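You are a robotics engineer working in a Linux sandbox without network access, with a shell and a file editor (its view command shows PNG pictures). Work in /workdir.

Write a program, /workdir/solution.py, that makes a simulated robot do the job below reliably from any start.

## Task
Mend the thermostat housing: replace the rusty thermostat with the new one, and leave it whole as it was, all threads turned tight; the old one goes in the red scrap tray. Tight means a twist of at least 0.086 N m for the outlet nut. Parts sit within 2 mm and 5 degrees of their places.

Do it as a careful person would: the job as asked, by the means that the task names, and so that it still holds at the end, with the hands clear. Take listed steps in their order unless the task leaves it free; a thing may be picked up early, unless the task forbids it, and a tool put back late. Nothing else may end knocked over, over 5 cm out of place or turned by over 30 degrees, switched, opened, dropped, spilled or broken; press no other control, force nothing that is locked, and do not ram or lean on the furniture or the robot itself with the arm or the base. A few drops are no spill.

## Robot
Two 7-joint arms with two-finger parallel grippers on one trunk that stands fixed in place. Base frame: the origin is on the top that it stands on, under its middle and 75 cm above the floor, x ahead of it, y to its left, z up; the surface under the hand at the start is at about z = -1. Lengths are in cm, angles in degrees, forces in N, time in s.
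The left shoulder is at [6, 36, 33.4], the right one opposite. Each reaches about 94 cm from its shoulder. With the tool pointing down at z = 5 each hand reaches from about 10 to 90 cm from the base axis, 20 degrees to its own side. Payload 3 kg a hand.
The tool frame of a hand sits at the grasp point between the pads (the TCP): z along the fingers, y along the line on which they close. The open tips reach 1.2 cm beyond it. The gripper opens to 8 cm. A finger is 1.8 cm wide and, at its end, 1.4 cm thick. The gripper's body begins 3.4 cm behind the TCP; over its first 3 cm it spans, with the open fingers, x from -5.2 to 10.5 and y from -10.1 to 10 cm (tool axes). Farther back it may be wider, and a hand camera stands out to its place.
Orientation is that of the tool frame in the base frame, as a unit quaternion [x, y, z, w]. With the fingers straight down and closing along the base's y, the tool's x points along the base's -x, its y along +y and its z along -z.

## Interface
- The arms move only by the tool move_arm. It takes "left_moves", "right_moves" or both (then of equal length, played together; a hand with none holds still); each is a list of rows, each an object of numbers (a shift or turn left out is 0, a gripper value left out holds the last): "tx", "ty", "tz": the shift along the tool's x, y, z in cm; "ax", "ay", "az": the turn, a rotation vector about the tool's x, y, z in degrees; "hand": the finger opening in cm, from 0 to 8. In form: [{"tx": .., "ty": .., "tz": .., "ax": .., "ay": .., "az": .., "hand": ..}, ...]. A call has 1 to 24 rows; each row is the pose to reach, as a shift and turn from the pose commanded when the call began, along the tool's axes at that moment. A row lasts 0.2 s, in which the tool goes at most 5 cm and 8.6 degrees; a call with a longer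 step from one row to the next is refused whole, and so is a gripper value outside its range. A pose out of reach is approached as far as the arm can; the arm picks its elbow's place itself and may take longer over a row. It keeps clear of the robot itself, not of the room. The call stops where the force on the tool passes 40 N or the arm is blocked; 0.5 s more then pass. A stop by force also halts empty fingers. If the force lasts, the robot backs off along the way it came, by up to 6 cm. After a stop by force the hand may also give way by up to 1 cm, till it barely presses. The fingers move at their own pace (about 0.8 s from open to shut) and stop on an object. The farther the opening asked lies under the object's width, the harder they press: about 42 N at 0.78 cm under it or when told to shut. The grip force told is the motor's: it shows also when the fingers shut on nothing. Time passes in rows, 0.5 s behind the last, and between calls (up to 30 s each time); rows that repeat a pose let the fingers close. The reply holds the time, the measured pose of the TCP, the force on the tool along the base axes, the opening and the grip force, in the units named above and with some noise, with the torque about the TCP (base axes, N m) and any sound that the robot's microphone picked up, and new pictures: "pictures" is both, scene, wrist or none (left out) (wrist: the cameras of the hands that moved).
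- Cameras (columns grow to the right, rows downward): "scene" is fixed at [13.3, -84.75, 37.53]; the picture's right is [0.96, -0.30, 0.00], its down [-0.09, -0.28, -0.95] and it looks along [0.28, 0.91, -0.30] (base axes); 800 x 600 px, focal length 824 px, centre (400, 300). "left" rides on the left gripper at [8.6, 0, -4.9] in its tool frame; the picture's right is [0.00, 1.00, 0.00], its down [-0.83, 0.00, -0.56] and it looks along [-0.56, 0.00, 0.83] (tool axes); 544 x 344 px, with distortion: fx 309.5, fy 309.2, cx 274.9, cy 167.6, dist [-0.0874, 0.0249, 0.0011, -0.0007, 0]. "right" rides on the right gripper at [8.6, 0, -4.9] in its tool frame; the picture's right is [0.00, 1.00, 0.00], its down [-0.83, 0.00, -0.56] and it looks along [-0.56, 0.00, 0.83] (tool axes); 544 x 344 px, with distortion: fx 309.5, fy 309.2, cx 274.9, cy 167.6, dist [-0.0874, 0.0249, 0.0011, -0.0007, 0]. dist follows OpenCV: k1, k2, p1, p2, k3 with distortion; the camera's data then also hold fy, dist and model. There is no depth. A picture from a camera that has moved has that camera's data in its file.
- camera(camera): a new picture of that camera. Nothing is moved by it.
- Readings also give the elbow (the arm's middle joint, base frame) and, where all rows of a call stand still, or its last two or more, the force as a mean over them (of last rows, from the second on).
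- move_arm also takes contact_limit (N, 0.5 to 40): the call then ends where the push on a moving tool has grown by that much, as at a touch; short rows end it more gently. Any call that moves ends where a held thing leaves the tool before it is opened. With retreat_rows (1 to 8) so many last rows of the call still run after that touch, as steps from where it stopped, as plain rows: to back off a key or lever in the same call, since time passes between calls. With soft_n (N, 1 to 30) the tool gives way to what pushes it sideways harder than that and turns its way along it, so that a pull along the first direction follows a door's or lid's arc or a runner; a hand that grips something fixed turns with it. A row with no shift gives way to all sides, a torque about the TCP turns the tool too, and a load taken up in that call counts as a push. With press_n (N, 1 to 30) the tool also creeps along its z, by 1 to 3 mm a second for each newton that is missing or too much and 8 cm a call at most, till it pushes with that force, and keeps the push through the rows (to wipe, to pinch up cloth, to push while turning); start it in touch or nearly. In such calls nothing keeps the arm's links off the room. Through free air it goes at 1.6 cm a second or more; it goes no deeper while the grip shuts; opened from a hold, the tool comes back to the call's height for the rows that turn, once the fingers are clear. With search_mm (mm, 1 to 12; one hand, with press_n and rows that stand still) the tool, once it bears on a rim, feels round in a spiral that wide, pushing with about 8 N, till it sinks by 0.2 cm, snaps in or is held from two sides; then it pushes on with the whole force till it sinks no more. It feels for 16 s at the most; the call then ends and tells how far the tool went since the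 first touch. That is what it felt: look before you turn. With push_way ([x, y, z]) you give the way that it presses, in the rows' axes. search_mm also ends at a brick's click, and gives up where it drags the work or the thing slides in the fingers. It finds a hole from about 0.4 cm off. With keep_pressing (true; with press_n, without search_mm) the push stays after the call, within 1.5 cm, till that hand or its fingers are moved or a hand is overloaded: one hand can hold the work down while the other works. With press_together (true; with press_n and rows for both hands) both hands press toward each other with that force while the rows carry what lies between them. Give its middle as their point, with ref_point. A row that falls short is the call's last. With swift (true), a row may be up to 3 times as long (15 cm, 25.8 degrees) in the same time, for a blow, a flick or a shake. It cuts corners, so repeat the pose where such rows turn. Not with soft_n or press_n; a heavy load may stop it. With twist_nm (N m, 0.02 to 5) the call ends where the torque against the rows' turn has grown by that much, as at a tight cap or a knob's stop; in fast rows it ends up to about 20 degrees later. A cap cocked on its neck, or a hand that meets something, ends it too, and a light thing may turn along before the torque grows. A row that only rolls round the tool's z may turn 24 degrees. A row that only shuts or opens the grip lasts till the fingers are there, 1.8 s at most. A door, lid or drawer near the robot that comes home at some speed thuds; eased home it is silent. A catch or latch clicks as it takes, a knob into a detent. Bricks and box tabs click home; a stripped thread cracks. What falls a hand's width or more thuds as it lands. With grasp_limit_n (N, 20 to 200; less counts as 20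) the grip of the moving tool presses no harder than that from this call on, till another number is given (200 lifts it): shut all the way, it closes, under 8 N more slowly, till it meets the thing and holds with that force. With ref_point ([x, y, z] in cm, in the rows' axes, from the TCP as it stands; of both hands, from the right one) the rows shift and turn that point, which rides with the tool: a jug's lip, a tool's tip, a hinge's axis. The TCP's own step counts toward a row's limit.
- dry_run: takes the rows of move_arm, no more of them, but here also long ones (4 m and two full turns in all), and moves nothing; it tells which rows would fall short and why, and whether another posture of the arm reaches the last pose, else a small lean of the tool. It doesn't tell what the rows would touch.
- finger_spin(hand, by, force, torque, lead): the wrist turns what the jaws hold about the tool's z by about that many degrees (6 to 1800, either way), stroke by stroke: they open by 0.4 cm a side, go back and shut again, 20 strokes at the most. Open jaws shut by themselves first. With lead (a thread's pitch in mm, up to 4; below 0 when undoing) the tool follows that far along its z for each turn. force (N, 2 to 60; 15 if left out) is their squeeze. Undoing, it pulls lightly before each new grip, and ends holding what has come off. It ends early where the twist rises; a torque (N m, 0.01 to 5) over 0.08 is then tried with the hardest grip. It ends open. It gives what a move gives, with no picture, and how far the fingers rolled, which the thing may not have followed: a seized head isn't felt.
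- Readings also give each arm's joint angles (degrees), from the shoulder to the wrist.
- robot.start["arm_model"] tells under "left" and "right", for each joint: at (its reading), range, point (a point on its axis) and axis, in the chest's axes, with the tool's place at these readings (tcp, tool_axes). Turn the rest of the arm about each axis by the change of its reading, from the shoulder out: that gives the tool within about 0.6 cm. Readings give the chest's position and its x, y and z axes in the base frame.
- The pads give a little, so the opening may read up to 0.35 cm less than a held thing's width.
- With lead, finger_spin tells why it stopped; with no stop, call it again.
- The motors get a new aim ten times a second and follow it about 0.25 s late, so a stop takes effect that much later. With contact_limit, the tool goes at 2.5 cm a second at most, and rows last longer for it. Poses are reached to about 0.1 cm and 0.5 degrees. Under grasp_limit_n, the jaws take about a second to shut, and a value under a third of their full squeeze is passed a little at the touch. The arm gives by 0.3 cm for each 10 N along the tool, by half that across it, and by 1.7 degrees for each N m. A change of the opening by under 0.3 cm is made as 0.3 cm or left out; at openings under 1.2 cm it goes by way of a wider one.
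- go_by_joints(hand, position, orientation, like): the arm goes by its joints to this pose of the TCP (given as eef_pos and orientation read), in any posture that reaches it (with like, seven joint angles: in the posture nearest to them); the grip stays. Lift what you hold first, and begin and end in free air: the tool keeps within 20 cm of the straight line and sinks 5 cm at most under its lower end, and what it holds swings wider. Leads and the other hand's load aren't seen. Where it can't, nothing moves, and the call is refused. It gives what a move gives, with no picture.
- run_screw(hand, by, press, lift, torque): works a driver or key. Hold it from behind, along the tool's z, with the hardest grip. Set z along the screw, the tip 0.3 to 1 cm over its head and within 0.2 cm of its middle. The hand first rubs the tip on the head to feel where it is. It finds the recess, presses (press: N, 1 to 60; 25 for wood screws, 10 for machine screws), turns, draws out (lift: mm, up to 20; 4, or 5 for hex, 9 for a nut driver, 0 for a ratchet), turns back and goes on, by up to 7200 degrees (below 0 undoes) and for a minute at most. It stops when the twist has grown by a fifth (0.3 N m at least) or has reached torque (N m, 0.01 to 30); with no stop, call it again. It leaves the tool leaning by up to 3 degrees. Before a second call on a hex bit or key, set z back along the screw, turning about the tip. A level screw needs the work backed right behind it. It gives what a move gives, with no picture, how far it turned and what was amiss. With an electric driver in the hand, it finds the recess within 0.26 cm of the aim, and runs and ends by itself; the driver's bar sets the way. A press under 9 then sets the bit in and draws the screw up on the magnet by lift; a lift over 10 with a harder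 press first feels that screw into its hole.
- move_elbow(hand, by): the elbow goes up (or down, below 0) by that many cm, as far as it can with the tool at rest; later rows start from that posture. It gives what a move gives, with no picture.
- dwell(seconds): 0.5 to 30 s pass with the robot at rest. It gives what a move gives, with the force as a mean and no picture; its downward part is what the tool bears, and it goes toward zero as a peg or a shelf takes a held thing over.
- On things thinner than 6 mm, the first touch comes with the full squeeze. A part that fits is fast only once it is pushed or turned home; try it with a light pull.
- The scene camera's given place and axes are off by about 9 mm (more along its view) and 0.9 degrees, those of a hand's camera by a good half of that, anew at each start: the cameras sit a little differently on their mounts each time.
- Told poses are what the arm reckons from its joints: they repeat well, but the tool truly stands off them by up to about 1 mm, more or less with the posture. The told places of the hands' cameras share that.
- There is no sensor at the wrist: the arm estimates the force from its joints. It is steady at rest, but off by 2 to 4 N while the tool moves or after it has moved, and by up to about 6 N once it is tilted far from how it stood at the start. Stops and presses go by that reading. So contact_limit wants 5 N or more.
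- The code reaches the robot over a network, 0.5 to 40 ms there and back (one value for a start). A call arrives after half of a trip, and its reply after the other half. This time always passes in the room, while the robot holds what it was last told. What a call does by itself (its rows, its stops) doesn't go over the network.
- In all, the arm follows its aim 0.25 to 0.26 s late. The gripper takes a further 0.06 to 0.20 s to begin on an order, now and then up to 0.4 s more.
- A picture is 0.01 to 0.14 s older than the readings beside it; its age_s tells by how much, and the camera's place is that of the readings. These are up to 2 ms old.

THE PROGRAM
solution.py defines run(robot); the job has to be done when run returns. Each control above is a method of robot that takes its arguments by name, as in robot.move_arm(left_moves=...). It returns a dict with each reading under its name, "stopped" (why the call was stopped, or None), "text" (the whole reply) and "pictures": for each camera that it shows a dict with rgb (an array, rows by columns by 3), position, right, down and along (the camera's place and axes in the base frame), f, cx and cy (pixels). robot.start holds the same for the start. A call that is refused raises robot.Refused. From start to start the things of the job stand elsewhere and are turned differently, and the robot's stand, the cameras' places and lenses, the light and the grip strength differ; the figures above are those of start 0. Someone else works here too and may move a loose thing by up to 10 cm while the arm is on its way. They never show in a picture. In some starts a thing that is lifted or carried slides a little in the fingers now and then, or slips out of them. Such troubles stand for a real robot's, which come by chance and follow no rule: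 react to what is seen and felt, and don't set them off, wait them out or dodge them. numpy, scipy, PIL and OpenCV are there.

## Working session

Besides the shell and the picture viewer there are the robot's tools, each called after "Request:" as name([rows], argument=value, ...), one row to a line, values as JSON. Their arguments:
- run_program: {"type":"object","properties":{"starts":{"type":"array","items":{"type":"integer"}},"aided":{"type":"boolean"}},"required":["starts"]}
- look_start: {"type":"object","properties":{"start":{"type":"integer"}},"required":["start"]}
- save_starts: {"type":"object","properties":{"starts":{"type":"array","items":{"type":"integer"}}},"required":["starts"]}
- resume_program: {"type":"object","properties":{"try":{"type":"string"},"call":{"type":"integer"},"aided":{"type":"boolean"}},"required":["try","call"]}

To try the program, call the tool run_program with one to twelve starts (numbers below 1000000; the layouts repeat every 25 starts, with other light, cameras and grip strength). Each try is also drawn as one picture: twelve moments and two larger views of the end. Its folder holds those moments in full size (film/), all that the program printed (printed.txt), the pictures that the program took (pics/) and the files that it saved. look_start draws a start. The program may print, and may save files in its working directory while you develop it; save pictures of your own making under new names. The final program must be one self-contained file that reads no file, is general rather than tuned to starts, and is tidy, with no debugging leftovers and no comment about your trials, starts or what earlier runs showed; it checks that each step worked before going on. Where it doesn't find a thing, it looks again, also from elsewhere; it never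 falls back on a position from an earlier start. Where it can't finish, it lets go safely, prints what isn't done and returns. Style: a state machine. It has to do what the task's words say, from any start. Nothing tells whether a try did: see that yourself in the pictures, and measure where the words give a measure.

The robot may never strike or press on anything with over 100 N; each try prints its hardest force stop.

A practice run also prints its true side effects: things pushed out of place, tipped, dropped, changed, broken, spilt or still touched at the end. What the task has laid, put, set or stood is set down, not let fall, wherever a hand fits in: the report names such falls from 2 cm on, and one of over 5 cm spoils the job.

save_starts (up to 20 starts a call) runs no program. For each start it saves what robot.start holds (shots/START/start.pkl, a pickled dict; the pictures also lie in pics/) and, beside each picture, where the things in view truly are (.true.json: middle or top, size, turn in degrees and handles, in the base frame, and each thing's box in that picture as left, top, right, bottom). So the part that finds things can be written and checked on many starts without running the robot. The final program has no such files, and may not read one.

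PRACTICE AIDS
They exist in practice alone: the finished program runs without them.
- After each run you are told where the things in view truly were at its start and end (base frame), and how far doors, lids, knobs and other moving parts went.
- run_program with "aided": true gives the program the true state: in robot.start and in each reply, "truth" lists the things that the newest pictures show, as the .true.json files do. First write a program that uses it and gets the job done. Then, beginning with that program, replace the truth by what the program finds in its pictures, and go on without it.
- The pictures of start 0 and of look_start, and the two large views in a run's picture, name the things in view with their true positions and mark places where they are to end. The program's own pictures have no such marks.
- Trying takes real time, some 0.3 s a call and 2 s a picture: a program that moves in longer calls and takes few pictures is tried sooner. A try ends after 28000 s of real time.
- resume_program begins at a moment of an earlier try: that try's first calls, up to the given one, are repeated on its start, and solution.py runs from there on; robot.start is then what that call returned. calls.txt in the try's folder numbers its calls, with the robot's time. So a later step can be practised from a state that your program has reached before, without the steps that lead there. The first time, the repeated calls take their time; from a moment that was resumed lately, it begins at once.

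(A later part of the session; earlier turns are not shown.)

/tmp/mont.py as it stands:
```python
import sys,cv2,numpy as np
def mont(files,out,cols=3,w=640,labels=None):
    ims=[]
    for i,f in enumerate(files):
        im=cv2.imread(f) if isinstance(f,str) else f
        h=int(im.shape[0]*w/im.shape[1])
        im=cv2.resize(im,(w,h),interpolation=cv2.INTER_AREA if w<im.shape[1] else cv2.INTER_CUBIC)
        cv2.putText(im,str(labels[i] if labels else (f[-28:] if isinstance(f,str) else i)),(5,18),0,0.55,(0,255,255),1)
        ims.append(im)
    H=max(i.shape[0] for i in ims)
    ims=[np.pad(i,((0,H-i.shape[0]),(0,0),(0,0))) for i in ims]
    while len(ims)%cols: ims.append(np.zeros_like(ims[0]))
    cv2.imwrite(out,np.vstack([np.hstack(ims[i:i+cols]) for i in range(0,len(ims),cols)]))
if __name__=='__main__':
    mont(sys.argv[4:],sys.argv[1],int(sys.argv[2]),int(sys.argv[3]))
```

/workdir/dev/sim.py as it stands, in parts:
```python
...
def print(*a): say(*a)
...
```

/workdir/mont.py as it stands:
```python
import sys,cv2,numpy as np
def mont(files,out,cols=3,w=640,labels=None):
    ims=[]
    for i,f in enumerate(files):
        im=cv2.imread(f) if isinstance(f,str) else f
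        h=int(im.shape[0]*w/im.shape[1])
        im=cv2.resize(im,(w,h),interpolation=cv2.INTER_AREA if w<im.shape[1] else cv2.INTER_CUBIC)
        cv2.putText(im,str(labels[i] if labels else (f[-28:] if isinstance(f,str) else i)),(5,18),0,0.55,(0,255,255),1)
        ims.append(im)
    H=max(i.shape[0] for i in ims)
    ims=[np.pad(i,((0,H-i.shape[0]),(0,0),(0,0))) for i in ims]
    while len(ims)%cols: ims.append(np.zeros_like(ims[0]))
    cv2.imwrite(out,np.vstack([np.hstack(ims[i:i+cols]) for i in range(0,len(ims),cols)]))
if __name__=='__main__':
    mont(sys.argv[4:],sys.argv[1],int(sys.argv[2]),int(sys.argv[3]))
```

View /workdir/view/m.png

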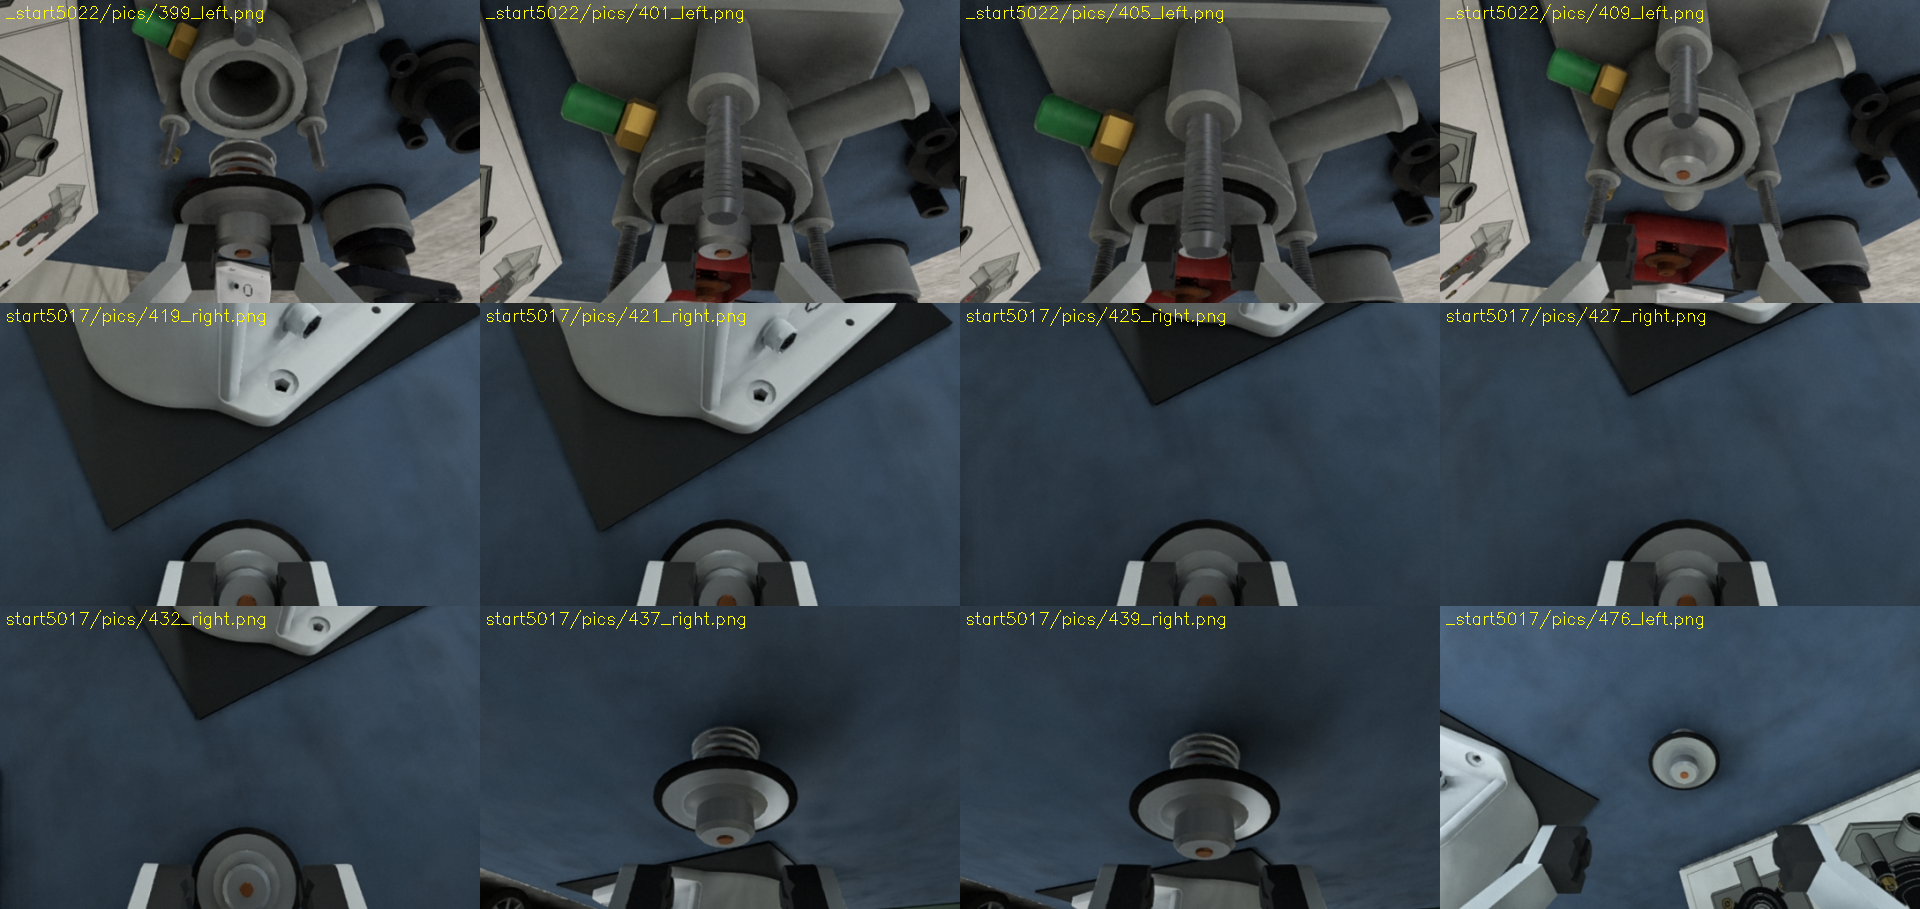

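```bash
cd /workdir && awk '{if($4!="dry_run")n++; if(n>=430 && n<=482) print n": "$0}' runs/070_start5017/calls.txt; ls runs/070_start5017/film; cat dev/log.py; cat runs/070_start5017/pics/439_right.json
```

```text
430: 468 804.5 s move_arm
431: 469 804.5 s camera
431: 470 805.2 s dry_run
432: 471 805.9 s move_arm
433: 472 808.9 s move_arm
434: 473 808.9 s camera
435: 474 810.9 s move_arm
436: 475 811.0 s camera
437: 476 811.8 s move_arm
438: 477 812.5 s move_arm
439: 478 815.1 s move_arm
440: 479 815.8 s move_arm
441: 480 817.0 s move_arm
442: 481 817.0 s camera
443: 482 818.0 s move_arm
444: 483 818.1 s camera
444: 484 818.2 s dry_run
445: 485 819.8 s move_arm
446: 486 821.3 s move_arm
447: 487 822.0 s move_arm
448: 488 822.1 s camera
449: 489 823.6 s move_arm
450: 490 824.9 s move_arm
450: 491 825.0 s dry_run
451: 492 825.7 s move_arm
452: 493 829.5 s move_arm
453: 494 830.2 s move_arm
454: 495 830.2 s camera
454: 496 830.4 s dry_run
455: 497 831.1 s move_arm
456: 498 833.2 s move_arm
457: 499 834.0 s move_arm
458: 500 834.0 s camera
458: 501 834.1 s dry_run
459: 502 834.9 s move_arm
460: 503 837.8 s move_arm
461: 504 838.6 s move_arm
462: 505 838.6 s camera
462: 506 839.2 s dry_run
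463: 507 839.9 s move_arm
464: 508 844.5 s move_arm
465: 509 845.2 s move_arm
466: 510 845.2 s camera
466: 511 845.4 s dry_run
467: 512 846.1 s move_arm
468: 513 848.2 s move_arm
469: 514 849.0 s move_arm
470: 515 849.0 s camera
470: 516 849.1 s dry_run
471: 517 849.9 s move_arm
472: 518 852.8 s move_arm
473: 519 853.6 s move_arm
474: 520 853.6 s camera
474: 521 854.2 s dry_run
475: 522 855.0 s move_arm
476: 523 856.3 s move_arm
477: 524 856.4 s camera
478: 525 857.4 s move_arm
479: 526 857.4 s camera
480: 527 858.2 s move_arm
481: 528 860.8 s move_arm
482: 529 861.5 s move_arm
00_0s.png
01_58s.png
02_93s.png
03_171s.png
04_256s.png
05_409s.png
06_578s.png
07_839s.png
08_990s.png
09_1227s.png
10_1437s.png
11_1747s.png


# ================================================================ development layer
import pickle, time, os, traceback, functools
cv2.setNumThreads(1)
np.set_printoptions(precision=2, suppress=True, linewidth=220)
RESUME = None
def PATCH(job): pass
class Proxy:
    def __init__(s, robot): s.r, s.start, s.Refused, s.n, s.clock, s.truth = robot, robot.start, robot.Refused, 0, 0, []
    def __getattr__(s, name):
        def call(**kw):
            s.n += 1
            rep = getattr(s.r, name)(**kw)
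            s.clock = rep.get('clock', s.clock)
            if rep.get('truth'): s.truth = rep['truth']
            if name in ('move_arm', 'go_by_joints'):
                ex = ' | '.join(l for l in rep['text'].split('\n') if not l.startswith(('clock', 'left', 'right', 'chest')))
                if rep['stopped'] or 'sound' in ex.lower() or 'hear' in ex.lower(): say('!!', name, ex[:300])
            if name == 'dry_run' and 'fall short' in rep['text']: say('dry:', rep['text'][:160].replace('\n', ' '))
            return rep
        return call
NUT_IN_JAWS = np.array([[-1, 0, 0, 0], [0, 1, 0, 0], [0, 0, -1, 1.5], [0, 0, 0, 1.0]])
P = None; DEPTH = 0; LOOKS = []
def say(*a): print(f'{P.n:4d} {P.clock:6.0f}', ' ' * DEPTH, *[round(float(x), 2) if isinstance(x, float) else x for x in a], flush=True)
NAMES = {'housing': 'thermostat housing', 'outlet': 'water outlet', 'nut': 'outlet nut', 'scrap tray': 'red scrap tray'}
def truth_of(thing, frame=None):
    frame = thing.frame if frame is None else frame
    T = [np.array([*t.get('centre', t.get('top')), t['yaw'], t.get('tilt', 0)]) for t in P.truth if t['name'] == NAMES.get(thing.name, thing.name)]
    if not T: return ''
    t = min(T, key=lambda t: np.linalg.norm(t[:3] - frame[:3, 3]))
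    mid = {'housing': (-.63, -.43, 4.2), 'outlet': (1.25, 0, 3), 'nut': (0, 0, .55), 'scrap tray': (0, 0, 1.5), 'leaflet': (9.65, 0, 13.25)}.get(thing.name, (0, 0, 2.08))
    return f'err {carried(frame, np.array(mid)) - t[:3]} {wrap(bearing(frame[:, 0]) - t[3] - 90, thing.period):.1f} tilt {t[4]:.0f}'
def trace(cls, name, after=None, before=None):
    f = getattr(cls, name) if cls else globals()[name]
    @functools.wraps(f)
    def g(*a, **k):
        global DEPTH
        if before: say(name, *before(*a, **k))
        DEPTH += 1
        try: r = f(*a, **k)
        except Trouble as e:
            if not getattr(e, 'told', 0): e.told = 1; say('TROUBLE in', name, e, *LAST.pop('cost', []))
            raise
        finally: DEPTH -= 1
        if after:
            out = after(r, *a, **k)
            if out is not None: say(name, *out)
        return r
    if cls: setattr(cls, name, g)
    else: globals()[name] = g
LAST = {}
def _al(r, pics, thing, *a, **k): LAST['share'], LAST['frame'] = r, thing.frame
trace(None, 'align', _al)
trace(None, 'spot', lambda r, p, t, *a, **k: (t.name, r, t.place, t.yaw, t.lean, truth_of(t)))
trace(None, 'tumble', lambda r, p, t, o, place, table: (t.name, r, 'at', place, t.place, 'lean', t.lean, 'way', bearing(t.frame[:, 2]), truth_of(t)))
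trace(None, 'likely_places', lambda r, p, t, *a: (t.name, len(p), *r[:4], 'true', *[(x.get('centre', x.get('top')), x.get('tilt', 0)) for x in P.truth if x['name'] == NAMES.get(t.name, t.name)]))
trace(None, 'seat_camera', lambda r, p: (p[0].arm.side, p[0].arm.mount[:3]))
def _look(r, b, *a):
    LOOKS.append(dict(n=P.n, side=r.arm.side, frame=r.arm.frame, gap=r.arm.gap, mount=r.arm.mount, colour=r.arm.table_colour, truth=P.truth, joints=[x.joints for x in b.arms],
                      things=[(t.name, t.frame, [(q.name, f) for q, f in t.parts.items()]) for t in b.around(None)], held=bool(b.held)))
trace(Bench, 'look', _look)
trace(Bench, 'sees', lambda r, b, t, *p: (t.name, r, LAST['share'], t.place, t.yaw, truth_of(t)))
_rt = Bench.rate
def _rate(b, arm, *a, **k):
    LAST['in'] = LAST.get('in', 0) + 1
    r = _rt(b, arm, *a, **k)
    LAST['in'] -= 1
    if not LAST['in']: LAST.setdefault('cost', []).append(f'{arm.side[0]}{r[0].min():.0f}')
    return r
Bench.rate = _rate
trace(Bench, 'approach', lambda r, b, tasks, *a, **k: (b.arm.side, b.arm.pose, 'cost', *LAST.pop('cost'), 'q', b.arm.joints.round()))
trace(Bench, 'take_up', before=lambda b, arm: (arm.side,))
trace(Bench, 'calibrate', lambda r, b, t: (LAST['share'], b.arm.mount[:3], np.degrees(b.arm.mount[3:]), t.place, truth_of(t)))
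trace(Arm, 'settle', lambda r, a, pose, tol: (a.position - pose[:3], wrap(pose_of(a.frame) - pose)[3:], 'F', a.force))
trace(Fitter, 'grasp', lambda r, b, part: (part.name, b.arm.gap, b.arm.reply[b.arm.side + '_grasp_force'], b.hold[:3, 3], 'F', b.arm.force))
def _hold(r, b, pic):
    f = np.linalg.inv(b.arm.frame) @ LAST['frame']
    return (b.held.name, LAST['share'], 'gap', b.arm.gap, 'fit', f[:3, 3], Rotation.from_matrix(f[:3, :3] @ LAST['hold'][:3, :3].T).as_rotvec(degrees=True).round(1), 'hold', LAST['hold'][:3, 3], 'SLID' if b.hold is not LAST['hold'] else '', truth_of(b.held))
_ch = Fitter.check_hold
def _ch2(b, pic):
    LAST['hold'] = b.hold
    return _ch(b, pic)
Fitter.check_hold = _ch2
trace(Fitter, 'check_hold', _hold)
def _move(r, a, *path, **k):
    if k.get('step', 9) <= 0.2: return (a.position - a.pose[:3], 'F', a.force, a.gap)
trace(Arm, 'go', _move)
def _play(r, a, poses, openings=None, **k):
    if len(poses) == 1 and openings is None: LAST.setdefault('steps', []).append(f'{a.gap * 100 - 100:.0f}/{a.twist * 100:.0f}')
trace(Arm, 'play', _play)
trace(Fitter, 'is_threaded', lambda r, b, h: (r, LAST['share'], carried(LAST['frame'], within(h.frame, b.arm.pose[:3])) - b.arm.pose[:3], np.degrees(np.arccos(min(LAST['frame'][2, 2], 1)))))
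trace(Fitter, 'sits', lambda r, b, part, pic: (part.name, r, LAST['share'], carried(part.frame - b.frame(part), part.corners.mean(0)), part.lean, truth_of(part, b.frame(part))))
trace(Fitter, 'finds_seated', lambda r, b, part, *a: (part.name, r))
def _pt(r, arm, angles):
    a, b = angles[0], angles[-1]
    n = Thing('nut', NUT, arm.frame @ NUT_IN_JAWS, 60)
    return (b - a, r, *LAST.pop('steps', [])[-26:], truth_of(n), 'hyaw', [t['yaw'] for t in P.truth if 'housing' in t['name']])
_wr = wrench_nut
def wrench_nut(*a, **k):
    LAST.pop('steps', 0)
    return _wr(*a, **k)
trace(None, 'wrench_nut', _pt)
trace(None, 'plan_view', lambda r, p, pts, paints: (int((r[0] > .4).sum()), r[0].max()) if paints == ['rust'] else None)
class Saver(pickle.Pickler):
    def persistent_id(s, o): return 'robot' if o is P else o.__name__ if isinstance(o, type) and globals().get(o.__name__) is o and o.__name__ != 'Counter' else None
class Loader(pickle.Unpickler):
    def persistent_load(s, i): return P if i == 'robot' else globals()[i]
def _state(state):
    def before(job):
        with open(f'ck{P.n}.pkl', 'wb') as f: Saver(f).dump((job, state.name))
        pickle.dump(LOOKS, open('looks.pkl', 'wb'))
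        return ('=========', f'cpu {time.process_time():.0f}')
    return before
for _s in State:
    if hasattr(Job, _s.name.lower()) and _s.name != 'CHOOSE': trace(Job, _s.name.lower(), before=_state(_s))
_run = run
def run(robot):
    global P
    P = Proxy(robot)
    try:
        if RESUME:
            P.n = RESUME[1]
            job, name = Loader(open(f'/workdir/runs/{RESUME[0]}/ck{RESUME[1]}.pkl', 'rb')).load()
            PATCH(job)
            job.work(State[name])
        else: _run(P)
    except Exception: print(traceback.format_exc()[-1500:])
    pickle.dump(LOOKS, open('looks.pkl', 'wb'))
    say('END')
_print = print
def print(*a, flush=False):
    with open('log.txt', 'a') as f: _print(*a, file=f)
    if not flush and a[0].startswith(('Done', 'Not', 'Trace')): _print(*a)
{"position": [22.86, -8.05, 8.39], "right": [0.8583, -0.5132, -0.0009], "down": [-0.3378, -0.5664, 0.7518], "along": [-0.3863, -0.6449, -0.6594], "f": 309.5, "cx": 274.9, "cy": 167.6, "fy": 309.2, "dist": [-0.0874, 0.0249, 0.0011, -0.0007, 0], "model": "radial", "age_s": 0.022}
```

```bash
cd /workdir && cat src/g_bench.py src/b_kin.py
```

```text
# ---------------------------------------------------------------- getting about and finding things

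# Joint angles from where an arm begins its work to where it waits; it swings folded up, clear of the walls.
SWING = np.array([[60, -22, 0, 135, 0, 67, 0], [20, -45, 0, 158, 0, 67, 0],
                  [-80, -45, 0, 158, 0, 67, 0], [-90, 0, 0, 110, 0, 70, 0.0]])
READY, ASIDE = SWING[0], SWING[-1]
HUB = np.array([26.0, 0.0, 24.0])
TABLE_CELLS = np.stack(np.meshgrid(np.arange(-40.0, 80), np.arange(-65.0, 66), indexing='ij'), -1)
WALL_MARGIN, EDGE_MARGIN, SKIRT, OVER_ALL = 1.5, 6.0, 12.0, 35.0
# Each time that no hand gets at a thing, this much more room is left round it and the fingers pass this much closer.
ELBOW_ROOM, DARING = 4.0, 0.2
# What a way costs: beginning it afresh, changing arms for it, a way that is hard to go, and one that cannot be gone.
FRESH_START, CHANGE_OF_ARMS, AWKWARD, HOPELESS = 5.0, 15.0, 20.0, 100.0
BATCH = 64
# Which pose of a way stands above the task's first one.
ABOVE = 5
NEAR_VIEW, FAR_VIEW = (6, 10, 15, 22), (22, 32)
# The yaws from which the right hand looks at a place, in the order in which they are tried.
VIEW_SIDES = np.array([50, 130, 210, 290, 170, 90, 350])


def detours(straight, place):
    """Other crossings for a load: round a place, and high over everything."""
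    skirting, high = straight.copy(), straight[:, [0, 0, 2, 4, 4]]
    leave, arrive = bearing(straight[:, [0, 4], :3] - place).T
    skirting[:, 1:4, :2] = place[:2] + SKIRT * heading(np.linspace(leave, leave + wrap(arrive - leave), 3, axis=1))
    high[:, 1:4, 2] = OVER_ALL
    return [skirting, high]


def routes(start, tasks, heights, skirted):
    """Ways from a pose through each task's poses: up, across and down, turning either way.

    They lead across straight, by the hub, or on a detour that avoids the skirted thing, if there is one.
    """
    options = []
    short_turn = wrap(tasks[:, 0, 3] - start[3])
    for turn in (short_turn, short_turn - np.copysign(360, short_turn)):
        work = tasks.copy()
        work[..., 3] += (start[3] + turn - tasks[:, 0, 3])[:, None]
        first = np.tile(start, (len(tasks), 1, 1))
        straight = np.linspace(first[:, 0], work[:, 0], 5, axis=1)
        straight[..., 2] = np.maximum(straight[..., 2], heights[:, None])
        by_hub = straight[:, [0, 0, 2, 4, 4]]
        by_hub[:, 1:4, :3] = HUB
        crossings = [straight, by_hub] + (detours(straight, skirted.place) if skirted else [])
        options += [np.concatenate([first, across, work], 1) for across in crossings]
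    return np.stack(options)


def shortfall(margins, least, wanted):
    """The cost of the narrowest margin along each way."""
    margin = margins.min(1)
    return HOPELESS * (margin < least) + AWKWARD * np.clip((wanted - margin) / (wanted - least), 0, 2) ** 2


def view_tasks(place, yaws, heights):
    """Poses from which the hand camera shows a place."""
    return np.array([[[*(place[:2] - heading(yaw) * (slope * (height + 5) - 8.6)), place[2] + height, yaw, 0]]
                     for height in heights for slope in (0.6, 0.85) for yaw in yaws])


class Bench:
    """The things on the table, and the arms that move among them."""

    def __init__(self, robot, work, others):
        self.robot, self.work, self.things = robot, work, [work, *others]
        self.workplace = Thing('workplace', work.solids)
        self.arms = [Arm(robot, side) for side in SIDES]
        self.arm = None
        self.table, self.bare, self.edges, self.wall = -0.5, None, None, None
        self.held, self.hold, self.origins = None, None, []
        self.homes, self.lost, self.bumps = {}, [], []
        self.hemmed_in, self.balks, self.layings = set(), Counter(), 0

    def other(self, arm):
        return self.arms[1 - self.arms.index(arm)]

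    def host(self, part):
        """The thing that bears a part, or the part itself."""
        return next((thing for thing in self.things if part in thing.parts), part)

    def frame(self, part):
        host = self.host(part)
        return part.frame if host is part else host.frame @ host.parts[part]

    def around(self, thing):
        return [other for other in [*self.things, self.held] if other not in (thing, None)]

    def stands(self, thing):
        """Whether a thing stands upright on the bare table."""
        upright = thing.lean < 15 and abs(thing.place[2] - self.table) < 0.3
        return upright and not any(other.covers(thing) for other in self.things)

    def detach(self, part):
        """A part is no longer where it was: in the hand, on a host or on the table."""
        host = self.host(part)
        part.frame = self.frame(part)
        self.hemmed_in.discard(part)
        if part is self.held:
            part.frame, self.held = self.arm.frame @ self.hold, None
        elif host is part:
            self.things.remove(part)
        else:
            host.bear({other: frame for other, frame in host.parts.items() if other is not part})

    def miss(self, part):
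        """Note that a part has to be searched for."""
        self.detach(part)
        self.lost.append(part)

    def lose(self, part, why):
        """Miss a part. Returns the trouble to raise."""
        self.miss(part)
        return Trouble(f'the {part.name} {why}')

    def crossing_heights(self, start, ends):
        """How high the tool has to go so that its load and its body pass over what stands near each straight way."""
        hang, width = 2.5, 9.0
        if self.held:
            load = carried(self.arm.frame @ self.hold, self.held.corners) - self.arm.position
            span = np.linalg.norm(load[:, :2], axis=1).max()
            hang, width = 1.0 - load[:, 2].min() + span * (1 if self.held.lean > 15 else 0.12), span + 3.5
        ways = np.linspace(start[:3], ends[:, :3], 24) * (1, 1, 0) + (0, 0, self.table + 2)
        heights = np.full(len(ends), self.table + hang + 0.5)
        for thing in self.things:
            if not thing.tall:
                distance = thing.distance(ways).min(0)
                heights = np.maximum(heights, thing.top + np.select([distance < width, distance < 15], [hang, 0], -99))
        return heights

    def crowding(self, arm, poses, track, other_joints, opening, spare):
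        """What it costs that an arm comes near the robot, the room or the things along each of its tracks."""
        own, centres = self_clearance(track, arm.side, other_joints)
        fingers = np.array([(0, side * (opening / 2 + y), z) for side in (-1, 1) for y, z in FINGER_BALLS])
        from_wall = -(centres[..., :2] @ self.wall[:2] + self.wall[2]) - WALL_MARGIN
        room = (np.minimum(centres[..., 2] - self.table, from_wall) - ARM_BALLS[:, 4]).min(-1)
        centres = np.concatenate([centres, riding(poses, fingers)], 2)
        radii = np.r_[ARM_BALLS[:, 4], [FINGER_RADIUS - DARING * self.balks[spare]] * len(fingers)]
        for thing in self.things:
            if thing is not spare:
                room = np.minimum(room, (thing.distance(centres, 3.0) - radii).min(-1))
        return shortfall(own, 0.5, 6) + shortfall(room, 0.3, 3)

    def risk(self, ways):
        """What it costs to carry a load close by a tall thing, or high up, over things or near the table's edge."""
        poses = np.linspace(ways[:, :ABOVE], ways[:, 1:ABOVE + 1], 8)
        below, rim = poses[..., :3] * (1, 1, 0) + (0, 0, self.table), riding(poses, carried(self.hold, self.held.rim))
        over = np.any([thing.distance(below) < 0.5 for thing in self.things], 0)
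        over |= self.overhang(below).max(-1) > -EDGE_MARGIN
        grazing = np.any([thing.distance(rim).min(-1) < 1.5 for thing in self.things if thing.tall], 0)
        lengths = np.linalg.norm(below[-1] - below[0], axis=2)
        return (ways[:, :, 2].max(1) - ways[:, -1, 2]) / 2 + ((over + 5.0 * grazing).mean(0) * lengths).sum(1)

    def rate(self, arm, tasks, opening=3.0, spare=None, afresh=True):
        """The best way for an arm through each task, and what it costs. The spare thing is meant to be touched."""
        if len(tasks) > BATCH:
            halves = [self.rate(arm, half, opening, spare, afresh) for half in np.array_split(tasks, 2)]
            return [np.concatenate(results) for results in zip(*halves)]
        joints, others = (READY, ASIDE) if afresh else (arm.joints, self.other(arm).joints)
        start = pose_of(link_frames(READY, arm.side)[7]) if afresh else arm.pose
        options = routes(start, tasks, self.crossing_heights(start, tasks[:, 0]), self.held and self.work)
        ways = options.reshape(-1, *options.shape[2:])
        poses = np.linspace(ways[:, :-1], ways[:, 1:], 5, axis=2)[:, :, 1:].reshape(len(ways), -1, 5)
        poses, track, short = (values[:, 3:] for values in (poses, *roll_out(joints, poses, arm.side)))
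        play = np.minimum(track - JOINT_LOW, JOINT_HIGH - track).min(-1)
        length = abs(np.diff(ways, axis=1)).sum(1) @ (2, 2, 2, 1, 2)
        costs = shortfall(play, 1.5, 12) + HOPELESS * (short.max(1) > 1) + length / 100
        possible = costs < HOPELESS
        costs[possible] += self.crowding(arm, poses[possible], track[possible], others, opening, spare)
        if self.held:
            costs += self.risk(ways)
        for place in self.bumps:
            costs += 2 * AWKWARD * (np.linalg.norm(ways[:, ABOVE, :3] - place, axis=1) < 4)
        costs = costs.reshape(len(options), -1)
        return costs.min(0), options[costs.argmin(0), range(len(tasks))]

    def approach(self, tasks, opening=None, spare=None, extra=lambda arm: 0.0, limit=HOPELESS):
        """Bring a hand above the first pose of the easiest task. Returns which task that is."""
        @cache
        def rated(arm, afresh):
            costs, ways = self.rate(arm, np.array(tasks), opening or self.arm.gap + 1, spare, afresh)
            return costs + extra(arm), ways

        options = [(self.arm, False, 0), (self.arm, True, FRESH_START)]
        options += [] if self.held else [(self.other(self.arm), True, CHANGE_OF_ARMS)]
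        if rated(self.arm, False)[0].min() > FRESH_START:
            options.sort(key=lambda option: rated(*option[:2])[0].min() + option[2])
        for arm, afresh, _ in options[:1] + [option for option in options[1:] if option[1]]:
            costs, ways = rated(arm, afresh)
            if afresh and costs.min() < limit:
                self.take_up(arm)
                rated.cache_clear()
                costs, ways = rated(arm, False)
            for index in np.argsort(costs)[:24]:
                if costs[index] < limit and arm.reaches(ways[index][1:]):
                    self.travel(ways[index], None if self.held else opening)
                    return index
        raise OutOfReach('no hand gets there')

    def travel(self, way, opening):
        """Go up and across. After a bump all ways are gone more slowly, and those to the same place are shunned."""
        step = (2.0 if self.held else 3.0) / (1 + len(self.bumps))
        try:
            self.arm.move(way[1], step=step)
            self.arm.move(*way[2:ABOVE + 1], opening=opening, step=step)
        except Bump:
            self.bumps.append(way[ABOVE, :3])
            raise

    def withdraw(self):
        """Lift the working hand clear of everything, into the posture from which it begins."""
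        arm = self.arm
        ready = pose_of(link_frames(READY, arm.side)[7])
        _, (way,) = self.rate(arm, np.array([[ready]]), afresh=False)
        arm.strive(way[1], step=2.5)
        arm.play(subdivide(way[1:], 3.0, 7.5))
        with suppress(self.robot.Refused):
            arm.take_posture(READY)

    def take_up(self, arm):
        """Let this arm work, with the other one out of its way."""
        way_in = SWING[-2::-1] if self.arm else [READY]
        if self.arm:
            self.withdraw()
        if arm is not self.arm:
            self.arm = None
            for joints in SWING[1:]:
                self.other(arm).take_posture(joints)
            for joints in way_in:
                arm.take_posture(joints)
            self.arm = arm

    def look(self, arm=None):
        arm = arm or self.arm
        other = self.other(arm)
        body = MAST_CAPSULES + placed_capsules(arm.joints, arm.side, 3) + placed_capsules(other.joints, other.side)
        picture = Picture(self.robot.camera(camera=arm.side)['pictures'][arm.side], arm, body)
        if self.held:
            self.held.frame = arm.frame @ self.hold
            picture.hide_thing(self.held)
        return picture

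    def views(self, place, heights, spare=None):
        """Pictures of a place from up to three sides, each with empty jaws at another opening."""
        arm, openings, taken = self.arm, (7.0, 4.0, 1.5), []
        for side in -arm.sign * VIEW_SIDES:
            yaws = [yaw for yaw in side + np.arange(-30, 31, 15) if all(abs(wrap(yaw - other)) > 30 for other in taken)]
            if yaws and len(taken) < len(openings):
                tasks, opening = view_tasks(place, yaws, heights), openings[len(taken)]
                prices = tasks[:, 0, 2] - tasks[0, 0, 2] + abs(tasks[:, 0, 3] - side) / 15
                with suppress(OutOfReach):
                    self.approach(tasks, opening, spare, lambda other: prices + HOPELESS * (other is not arm))
                    arm.jaws(0 if self.held else opening)
                    taken.append(arm.pose[3])
                    yield self.look()

    def sees(self, thing, *pictures):
        """Bring a thing's frame up to date from pictures. Returns whether they show it."""
        before, others = thing.frame, self.around(thing)
        rise = 0.0 if self.arm.calibrated else 1.0
        seen = align(pictures, thing, others, (0.7, 0.7, rise, 0, 0, 5)) > 0.45
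        if not seen:
            frames = [frame_at(before[:3, 3], yaw) @ frame_at(-before[:3, 3]) @ before
                      for yaw in np.arange(0, thing.period, 10) - thing.period // 20 * 10]
            seen = (spot(pictures, thing, frames, (18, 18), others, 8, rise) > 0.25
                    and align(pictures, thing, others, (0.7, 0.7, rise, 0, 0, 5)) > 0.5)
        thing.frame = frame_at((0, 0, before[2, 3] - thing.place[2])) @ thing.frame if seen else before
        return seen

    def guesses(self, thing):
        """Places on the table at which to look for a thing: where it was, then ever farther from there."""
        places = np.array([(*place, self.table) for place in [thing.place[:2], *product((12, 30), (-35, 0, 35))]])
        return places[np.argsort(np.linalg.norm(places - thing.place, axis=1))]

    def find(self, thing):
        """Look for a thing, from elsewhere if need be. Returns whether it was in view where it was thought to be."""
        place = thing.place
        if self.sees(thing, self.look()):
            return np.linalg.norm(thing.place - place) < 1.5
        if not any(self.sees(thing, picture) for picture in self.views(place, FAR_VIEW)):
            raise self.lose(thing, 'is not to be seen')
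        return False

    def search(self, thing, hint):
        """Look all over the table for a lost thing, and see how it lies."""
        last = thing.frame
        for guess in self.guesses(thing):
            pictures = list(self.views(guess, FAR_VIEW))
            thing.frame = frame_at(guess, bearing(last[:, 0]))
            if pictures and (self.sees_standing(thing, pictures) or self.traces(thing, pictures, hint)):
                alike = [thing.frame @ frame_at(0, turn) for turn in range(0, 360, thing.period)]
                thing.frame = min(alike, key=lambda frame: angle_between(frame, last))
                if self.stands(thing):
                    thing.frame = frame_at((*thing.place[:2], self.table), thing.yaw)
                self.lost.remove(thing)
                self.things.append(thing)
                return
        thing.frame = last
        raise Trouble(f'the {thing.name} is nowhere to be seen')

    def close_views(self, thing, place):
        return list(self.views(place, np.add(NEAR_VIEW, thing.radius)))

    def sees_standing(self, thing, pictures):
        """Whether a wide thing stands on the table by these pictures, and also from close by."""
        return (thing.wide and self.sees(thing, *pictures) and self.stands(thing)
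                and self.sees(thing, *self.close_views(thing, thing.place) or pictures))

    def sightings(self, part, pictures, low, high):
        """The places in a box over the table where pictures show a part's paint; the floor may have the same."""
        cells = self.cells()
        for picture, beyond in product(pictures, np.moveaxis(self.overhang(cells) > -0.5, 2, 0)):
            picture.hide(cells[beyond])
        places = likely_places(pictures, part, self.things, low, high)
        return [place for place in places if np.linalg.norm((cells[self.bare] - place)[:, :2], axis=1).min() < 2]

    def traces(self, part, pictures, hint):
        """Look closely where the pictures show a fallen part's paint, and at a hint. Returns whether it is there."""
        if part.period > 120:
            return False
        size = part.radius
        places = self.sightings(part, pictures, part.place - (22, 22, size), part.place + (22, 22, 15))
        for place in places[:1] + [hint] + places[1:3]:
            pictures = self.close_views(part, place)
            if len(pictures) > 1:
                if place is not hint:
                    place = next(iter(self.sightings(part, pictures, place - 3 * size, place + 3 * size)), place)
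                if tumble(pictures, part, self.things, place, self.table) > 0.58:
                    return True
        return False

    def calibrate(self, thing):
        """Measure the camera's mount from views round a thing; the first camera also measures the table's height."""
        arm = self.arm
        sights = [(picture, thing.place) for picture in self.views(thing.place + (0, 0, 4), (10, 14, 20, 28), thing)
                  if self.sees(thing, picture)]
        if len(sights) < 2 or np.ptp([place for _, place in sights], axis=0).max() > 1.5:
            self.find(thing)
            raise Trouble(f'the {thing.name} was not seen in one place from two sides')
        pictures, freedom = [picture for picture, _ in sights], (1, 1, not self.other(arm).calibrated, 0, 0, 5)
        if align(pictures, thing, self.around(thing), freedom, calibrate=True, reaches=(16, 10, 6, 4, 3, 2, 2)) < 0.45:
            raise Trouble(f'the views of the {thing.name} do not agree')
        arm.calibrated = True

    def set_table(self, height):
        """All the things stand on a table of this height."""
        self.table = height
        for thing in self.things:
            thing.frame = frame_at((*thing.place[:2], height), thing.yaw)
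        self.workplace.frame = self.work.frame

    def cells(self):
        return np.dstack([TABLE_CELLS, np.full(TABLE_CELLS.shape[:2], self.table)])

    def overhang(self, points):
        """How far the points lie beyond each of the table's edges."""
        return points[..., :2] @ self.edges[:, :2].T + self.edges[:, 2]

    def map_table(self, pictures, board):
        """Note which cells are table top with nothing tall on it, and the wall along its edge behind a board."""
        cells = self.cells()
        bare = [plan_view([picture], cells, ['table'])[0] > 0.5 for picture in pictures]
        covered = [thing.distance(cells) < 1.5 for thing in self.things if thing is not board]
        self.bare = ndimage.binary_opening(ndimage.binary_closing(np.any(bare + covered, 0)))
        self.edges = ConvexHull(TABLE_CELLS[self.bare]).equations
        edges = self.edges[self.edges[:, :2] @ heading(board.yaw) > 0.85]
        self.wall = edges[np.argmax(edges @ (*carried(board.frame, board.corners)[:, :2].mean(0), 1))]

    def free_places(self, thing, margin, near, count, apart):
        """Places apart from each other where a thing can stand on the table, the nearest first.

        The place where the work was last worked on is kept free for it.
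        """
        cells = self.cells()
        room = ndimage.distance_transform_edt(self.bare & (cells[..., 0] > 0))
        for other in self.around(thing) + [self.workplace] * (thing is not self.work):
            room = np.minimum(room, other.distance(cells) - ELBOW_ROOM * self.balks[other])
        cells, places = cells[room > thing.radius + margin], []
        while len(cells) and len(places) < count:
            places.append(cells[np.linalg.norm(cells[:, :2] - near[:2], axis=1).argmin()])
            cells = cells[np.linalg.norm(cells - places[-1], axis=1) > apart]
        return places


# ---------------------------------------------------------------- the robot's shape

SIDES = {'left': 1.0, 'right': -1.0}
SHOULDER = (6.0, 36.0)
# The frame of each link in that of the one before, from its two offsets and the cosine and sine of its twist.
LINKS = np.array([[(1, 0, 0, a), (0, c, -s, -s * d), (0, s, c, c * d), (0, 0, 0, 1)] for a, d, c, s in [
    (0, 33.4, 1, 0), (0, 0, 0, -1), (0, 31.6, 0, 1), (8.25, 0, 0, 1), (-8.25, 38.4, 0, -1), (0, 0, 0, 1),
    (8.8, 20.7, 0, 1)]])
JOINT_SIGN = np.array([1, 1, 1, -1, 1, -1, 1.0])
JOINT_ZERO = np.array([0, 0, 0, 0, 0, 180, 180.0])
# The sixth joint is kept above zero, where the wrist would flip over.
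JOINT_LOW = np.array([-164, -99, -164, 6, -164, 0, -209.0])
JOINT_HIGH = np.array([164, 99, 164, 174, 164, 179, 119.0])
# Capsules as (link, one end, other end, radius); link 7 is the tool frame.
ARM_CAPSULES = [
    (0, (-10, 0, 0), (-2, 0, 1), 9.5), (0, (0, 0, 6), (0, 0, 20), 6.8),
    (1, (0, -1, -10), (0, -5, 0), 6.0), (1, (0, -7, 0), (0, 7, 0), 6.0),
    (2, (0, 0, 5), (0, -10, 1), 6.0), (2, (0, -12, 0), (0, -22, 0), 6.0),
    (3, (1, 0, -7), (8.25, 4, 0), 5.6), (4, (0, 0, -5.5), (0, 0, 5.5), 5.5), (4, (0, 0, 4), (-8.25, 8, 0), 5.6),
    (5, (0, 0, -28), (0, 0, -21), 5.6), (5, (0, 3, -18), (0, 5, -16), 4.5), (5, (0, 8, -13), (0, 9, -5), 3.2),
    (5, (0, 8, 0), (0, 0, 0), 4.8), (6, (4, 0, 0), (8.8, 0, 0), 4.8), (6, (8.8, 4, 0), (8.8, -6, 0), 4.6),
    (7, (3, 0, -12.5), (6, 0, -12.5), 3.0), (7, (0, -7.7, -9.2), (0, 7.7, -9.2), 3.0),
    (7, (0, -8, -5.6), (0, 8, -5.6), 2.3), (7, (8.7, 0, -5.3), (8.7, 0, -5.3), 2.0),
    (7, (-4, -1.2, -5.9), (-4, 1.2, -5.9), 1.9), (7, (-3.6, 0, -9), (-3.6, 0, -9), 2.4)]
MAST_CAPSULES = [((0, 0, 1), (0, 0, 5), 5.0), ((-8, 0, 10), (4.3, 0, 10), 2.8), ((0, 0, 11), (-14, 0, 80), 1.8)]
# Balls that fill a finger, as (distance from its pad, place along the tool).
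FINGER_BALLS, FINGER_RADIUS = ((0.6, 0.0), (1.3, -1.3), (1.3, -2.6)), 1.0
ARMS_APART = 2.5


def heading(angle):
    """The level unit vector(s) at this angle from the base's x."""
    angle = np.radians(angle)
    return np.stack([np.cos(angle), np.sin(angle)], -1)


def bearing(vector):
    return np.degrees(np.arctan2(vector[..., 1], vector[..., 0]))


def wrap(angle, period=360.0):
    return (angle + period / 2) % period - period / 2


def turn_z(angle):
    c, s = heading(angle)
    return np.array([[c, -s, 0], [s, c, 0], [0, 0, 1.0]])


def tool_axes(pose):
    """Rotation matrices of tool poses."""
    pose = np.asarray(pose, float)
    yaw, tilt = np.radians(pose[..., 3]), np.radians(pose[..., 4])
    c, s, ct, st = np.cos(yaw), np.sin(yaw), np.cos(tilt), np.sin(tilt)
    return np.stack([np.stack([-c * ct, -s * ct, st], -1), np.stack([-s, c, 0 * c], -1),
                     np.stack([-c * st, -s * st, -ct], -1)], -1)


def riding(poses, points):
    """Where points of the tool frame are in each of the poses."""
    return poses[..., None, :3] + np.einsum('...ij,nj->...ni', tool_axes(poses), points)


def pose_of(frame):
    """The tool pose nearest to a frame."""
    return np.array([*frame[:3, 3], bearing(frame[:, 1]) - 90, np.degrees(np.arctan2(frame[2, 0], -frame[2, 2]))])


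def link_frames(joints, side):
    """Frames of the links 0 to 7 for any batch of joint angles. The left arm is the right one's mirror image."""
    angles = np.radians(np.asarray(joints) * JOINT_SIGN + JOINT_ZERO)[..., None]
    steps = np.tile(LINKS, (*angles.shape[:-2], 1, 1, 1))
    steps[..., 0] = np.cos(angles) * LINKS[..., 0] + np.sin(angles) * LINKS[..., 1]
    steps[..., 1] = np.cos(angles) * LINKS[..., 1] - np.sin(angles) * LINKS[..., 0]
    frames = [np.zeros_like(steps[..., 0, :, :]) + np.diag([1, -SIDES[side], 1, 1])]
    frames[0][..., :2, 3] = SHOULDER[0], SIDES[side] * SHOULDER[1]
    for i in range(len(LINKS)):
        frames.append(frames[-1] @ steps[..., i, :, :])
    frames[-1] = frames[-1] * [1, -SIDES[side], 1, 1]
    return np.stack(frames, -3)


def roll_out(joints, paths, side):
    """Joint angles along each of a batch of tool paths, and how far the tool falls short on them."""
    joints = np.tile(np.asarray(joints, float), (len(paths), 1))
    wanted = tool_axes(paths)
    track, short = [], []
    for k in range(paths.shape[1]):
        for attempt in range(3):
            frames = link_frames(joints, side)
            tool = frames[:, 7]
            turn = 0.5 * np.cross(tool[:, :3, :3], wanted[:, k], axis=1).sum(2)
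            error = np.concatenate([(paths[:, k, :3] - tool[:, :3, 3]) / 30, turn], 1)
            if attempt == 2:
                break
            axes = frames[:, 1:, :3, 2] * (-SIDES[side] * JOINT_SIGN)[:, None]
            levers = np.cross(axes, tool[:, None, :3, 3] - frames[:, 1:, :3, 3]) / 30
            columns = np.concatenate([levers, axes], 2)
            gram = columns.transpose(0, 2, 1) @ columns + 1e-3 * np.eye(6)
            step = np.degrees(columns @ np.linalg.solve(gram, error[..., None]))[..., 0]
            joints = np.clip(joints + np.clip(step, -25, 25), JOINT_LOW, JOINT_HIGH)
        track.append(joints)
        short.append(30 * np.linalg.norm(error, axis=1))
    return np.stack(track, 1), np.stack(short, 1)


def capsule_balls(capsules):
    """Rows of (link, x, y, z, radius) that fill the capsules."""
    balls = []
    for link, a, b, radius in capsules:
        count = 1 + int(np.ceil(np.linalg.norm(np.subtract(a, b)) / (1.3 * radius)))
        balls += [(link, *point, radius) for point in np.linspace(a, b, count)]
    return np.array(balls)


ARM_BALLS = capsule_balls([c for c in ARM_CAPSULES if c[0] >= 3])


def ball_centres(frames):
    own = frames[..., ARM_BALLS[:, 0].astype(int), :3, :]
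    return np.einsum('...nij,nj->...ni', own[..., :3], ARM_BALLS[:, 1:4]) + own[..., 3]


def placed_capsules(joints, side, last_link=7):
    frames = link_frames(joints, side)
    return [(frames[link, :3] @ (*a, 1), frames[link, :3] @ (*b, 1), radius)
            for link, a, b, radius in ARM_CAPSULES if link <= last_link]


def capsule_distance(points, capsules):
    """Distance from each point to the nearest of the capsules."""
    columns = np.float32(points.reshape(-1, 3).T.copy())
    nearest = np.inf
    for a, b, radius in capsules:
        along, offset = np.float32(np.subtract(b, a)), columns - np.float32(a)[:, None]
        offset -= along[:, None] * np.clip(along @ offset / (along @ along + 1e-9), 0, 1)
        nearest = np.minimum(nearest, np.sqrt((offset * offset).sum(0)) - radius)
    return nearest.reshape(points.shape[:-1])


def self_clearance(track, side, other_joints):
    """How far an arm stays from the mast, the other arm and its own column."""
    other = 'left' if side == 'right' else 'right'
    frames = link_frames(track, side)
    centres = ball_centres(frames)
    gaps = np.minimum(capsule_distance(centres, MAST_CAPSULES),
                      capsule_distance(centres, placed_capsules(other_joints, other)) - ARMS_APART) - ARM_BALLS[:, 4]
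    outer = ARM_BALLS[:, 0] >= 6
    own = capsule_distance(centres[..., outer, :], placed_capsules(np.zeros(7), side, 0))
    shoulder = frames[..., 1, :3, :]
    local = (centres[..., outer, :] - shoulder[..., None, :, 3]) @ shoulder[..., :3]
    own = np.minimum(own, capsule_distance(local, [c[1:] for c in ARM_CAPSULES if c[0] == 1]))
    return np.minimum(gaps.min(-1), (own - ARM_BALLS[outer, 4]).min(-1)), centres
```

```bash
cd /workdir && python - <<'E'
import os
d='runs/070_start5017'
pics=sorted([p for p in os.listdir(d+'/pics') if p.endswith('png') and not p.startswith('000')],key=lambda p:int(p.split('_')[0]))
calls=[l.split() for l in open(d+'/calls.txt')]
cams=[c for c in calls if c[3]=='camera']
print(len(pics),len(cams))
m={c[0]:p for c,p in zip(cams,pics)}
i=[k for k,c in enumerate(calls) if m.get(c[0])=='427_right.png'][0]
for c in calls[i:i+60]: print(*c,m.get(c[0],''))
E
python mont.py view/m.png 2 900 runs/070_start5017/film/07_839s.png runs/070_start5017/film/08_990s.png runs/070_start5018/film/00_0s.png runs/070_start5018/film/11_1436s.png
```

```text
211 211
382 695.7 s camera 427_right.png
383 697.9 s move_arm 
384 698.7 s move_arm 
385 699.6 s move_arm 
386 701.0 s move_arm 
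387 701.0 s camera 432_right.png
388 701.6 s dry_run 
389 702.3 s move_arm 
390 707.6 s move_arm 
391 713.0 s move_arm 
392 713.0 s camera 437_right.png
393 714.0 s move_arm 
394 714.1 s camera 439_right.png
395 714.9 s move_arm 
396 715.6 s move_arm 
397 716.4 s move_arm 
398 717.5 s move_arm 
399 718.2 s move_arm 
400 719.0 s move_arm 
401 719.7 s move_arm 
402 720.5 s move_arm 
403 721.2 s move_arm 
404 722.0 s move_arm 
405 722.7 s move_arm 
406 723.5 s move_arm 
407 724.2 s move_arm 
408 725.2 s move_arm 
409 725.9 s move_arm 
410 727.3 s move_arm 
411 728.4 s move_arm 
412 733.8 s move_arm 
413 737.5 s move_arm 
414 740.3 s go_by_joints 
415 743.0 s go_by_joints 
416 744.8 s go_by_joints 
417 748.3 s go_by_joints 
418 750.4 s go_by_joints 
419 752.5 s go_by_joints 
420 756.0 s go_by_joints 
421 757.8 s go_by_joints 
422 758.0 s dry_run 
423 758.8 s move_arm 
424 762.3 s move_arm 
425 762.4 s dry_run 
426 763.1 s move_arm 
427 768.3 s move_arm 
428 769.0 s move_arm 
429 769.0 s camera 476_left.png
430 769.2 s dry_run 
431 769.9 s move_arm 
432 772.9 s move_arm 
433 773.6 s move_arm 
434 773.7 s camera 481_left.png
435 773.8 s dry_run 
436 774.6 s move_arm 
437 777.5 s move_arm 
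438 778.2 s move_arm 
439 778.3 s camera 486_left.png
440 778.8 s dry_run 
441 779.6 s move_arm 
```

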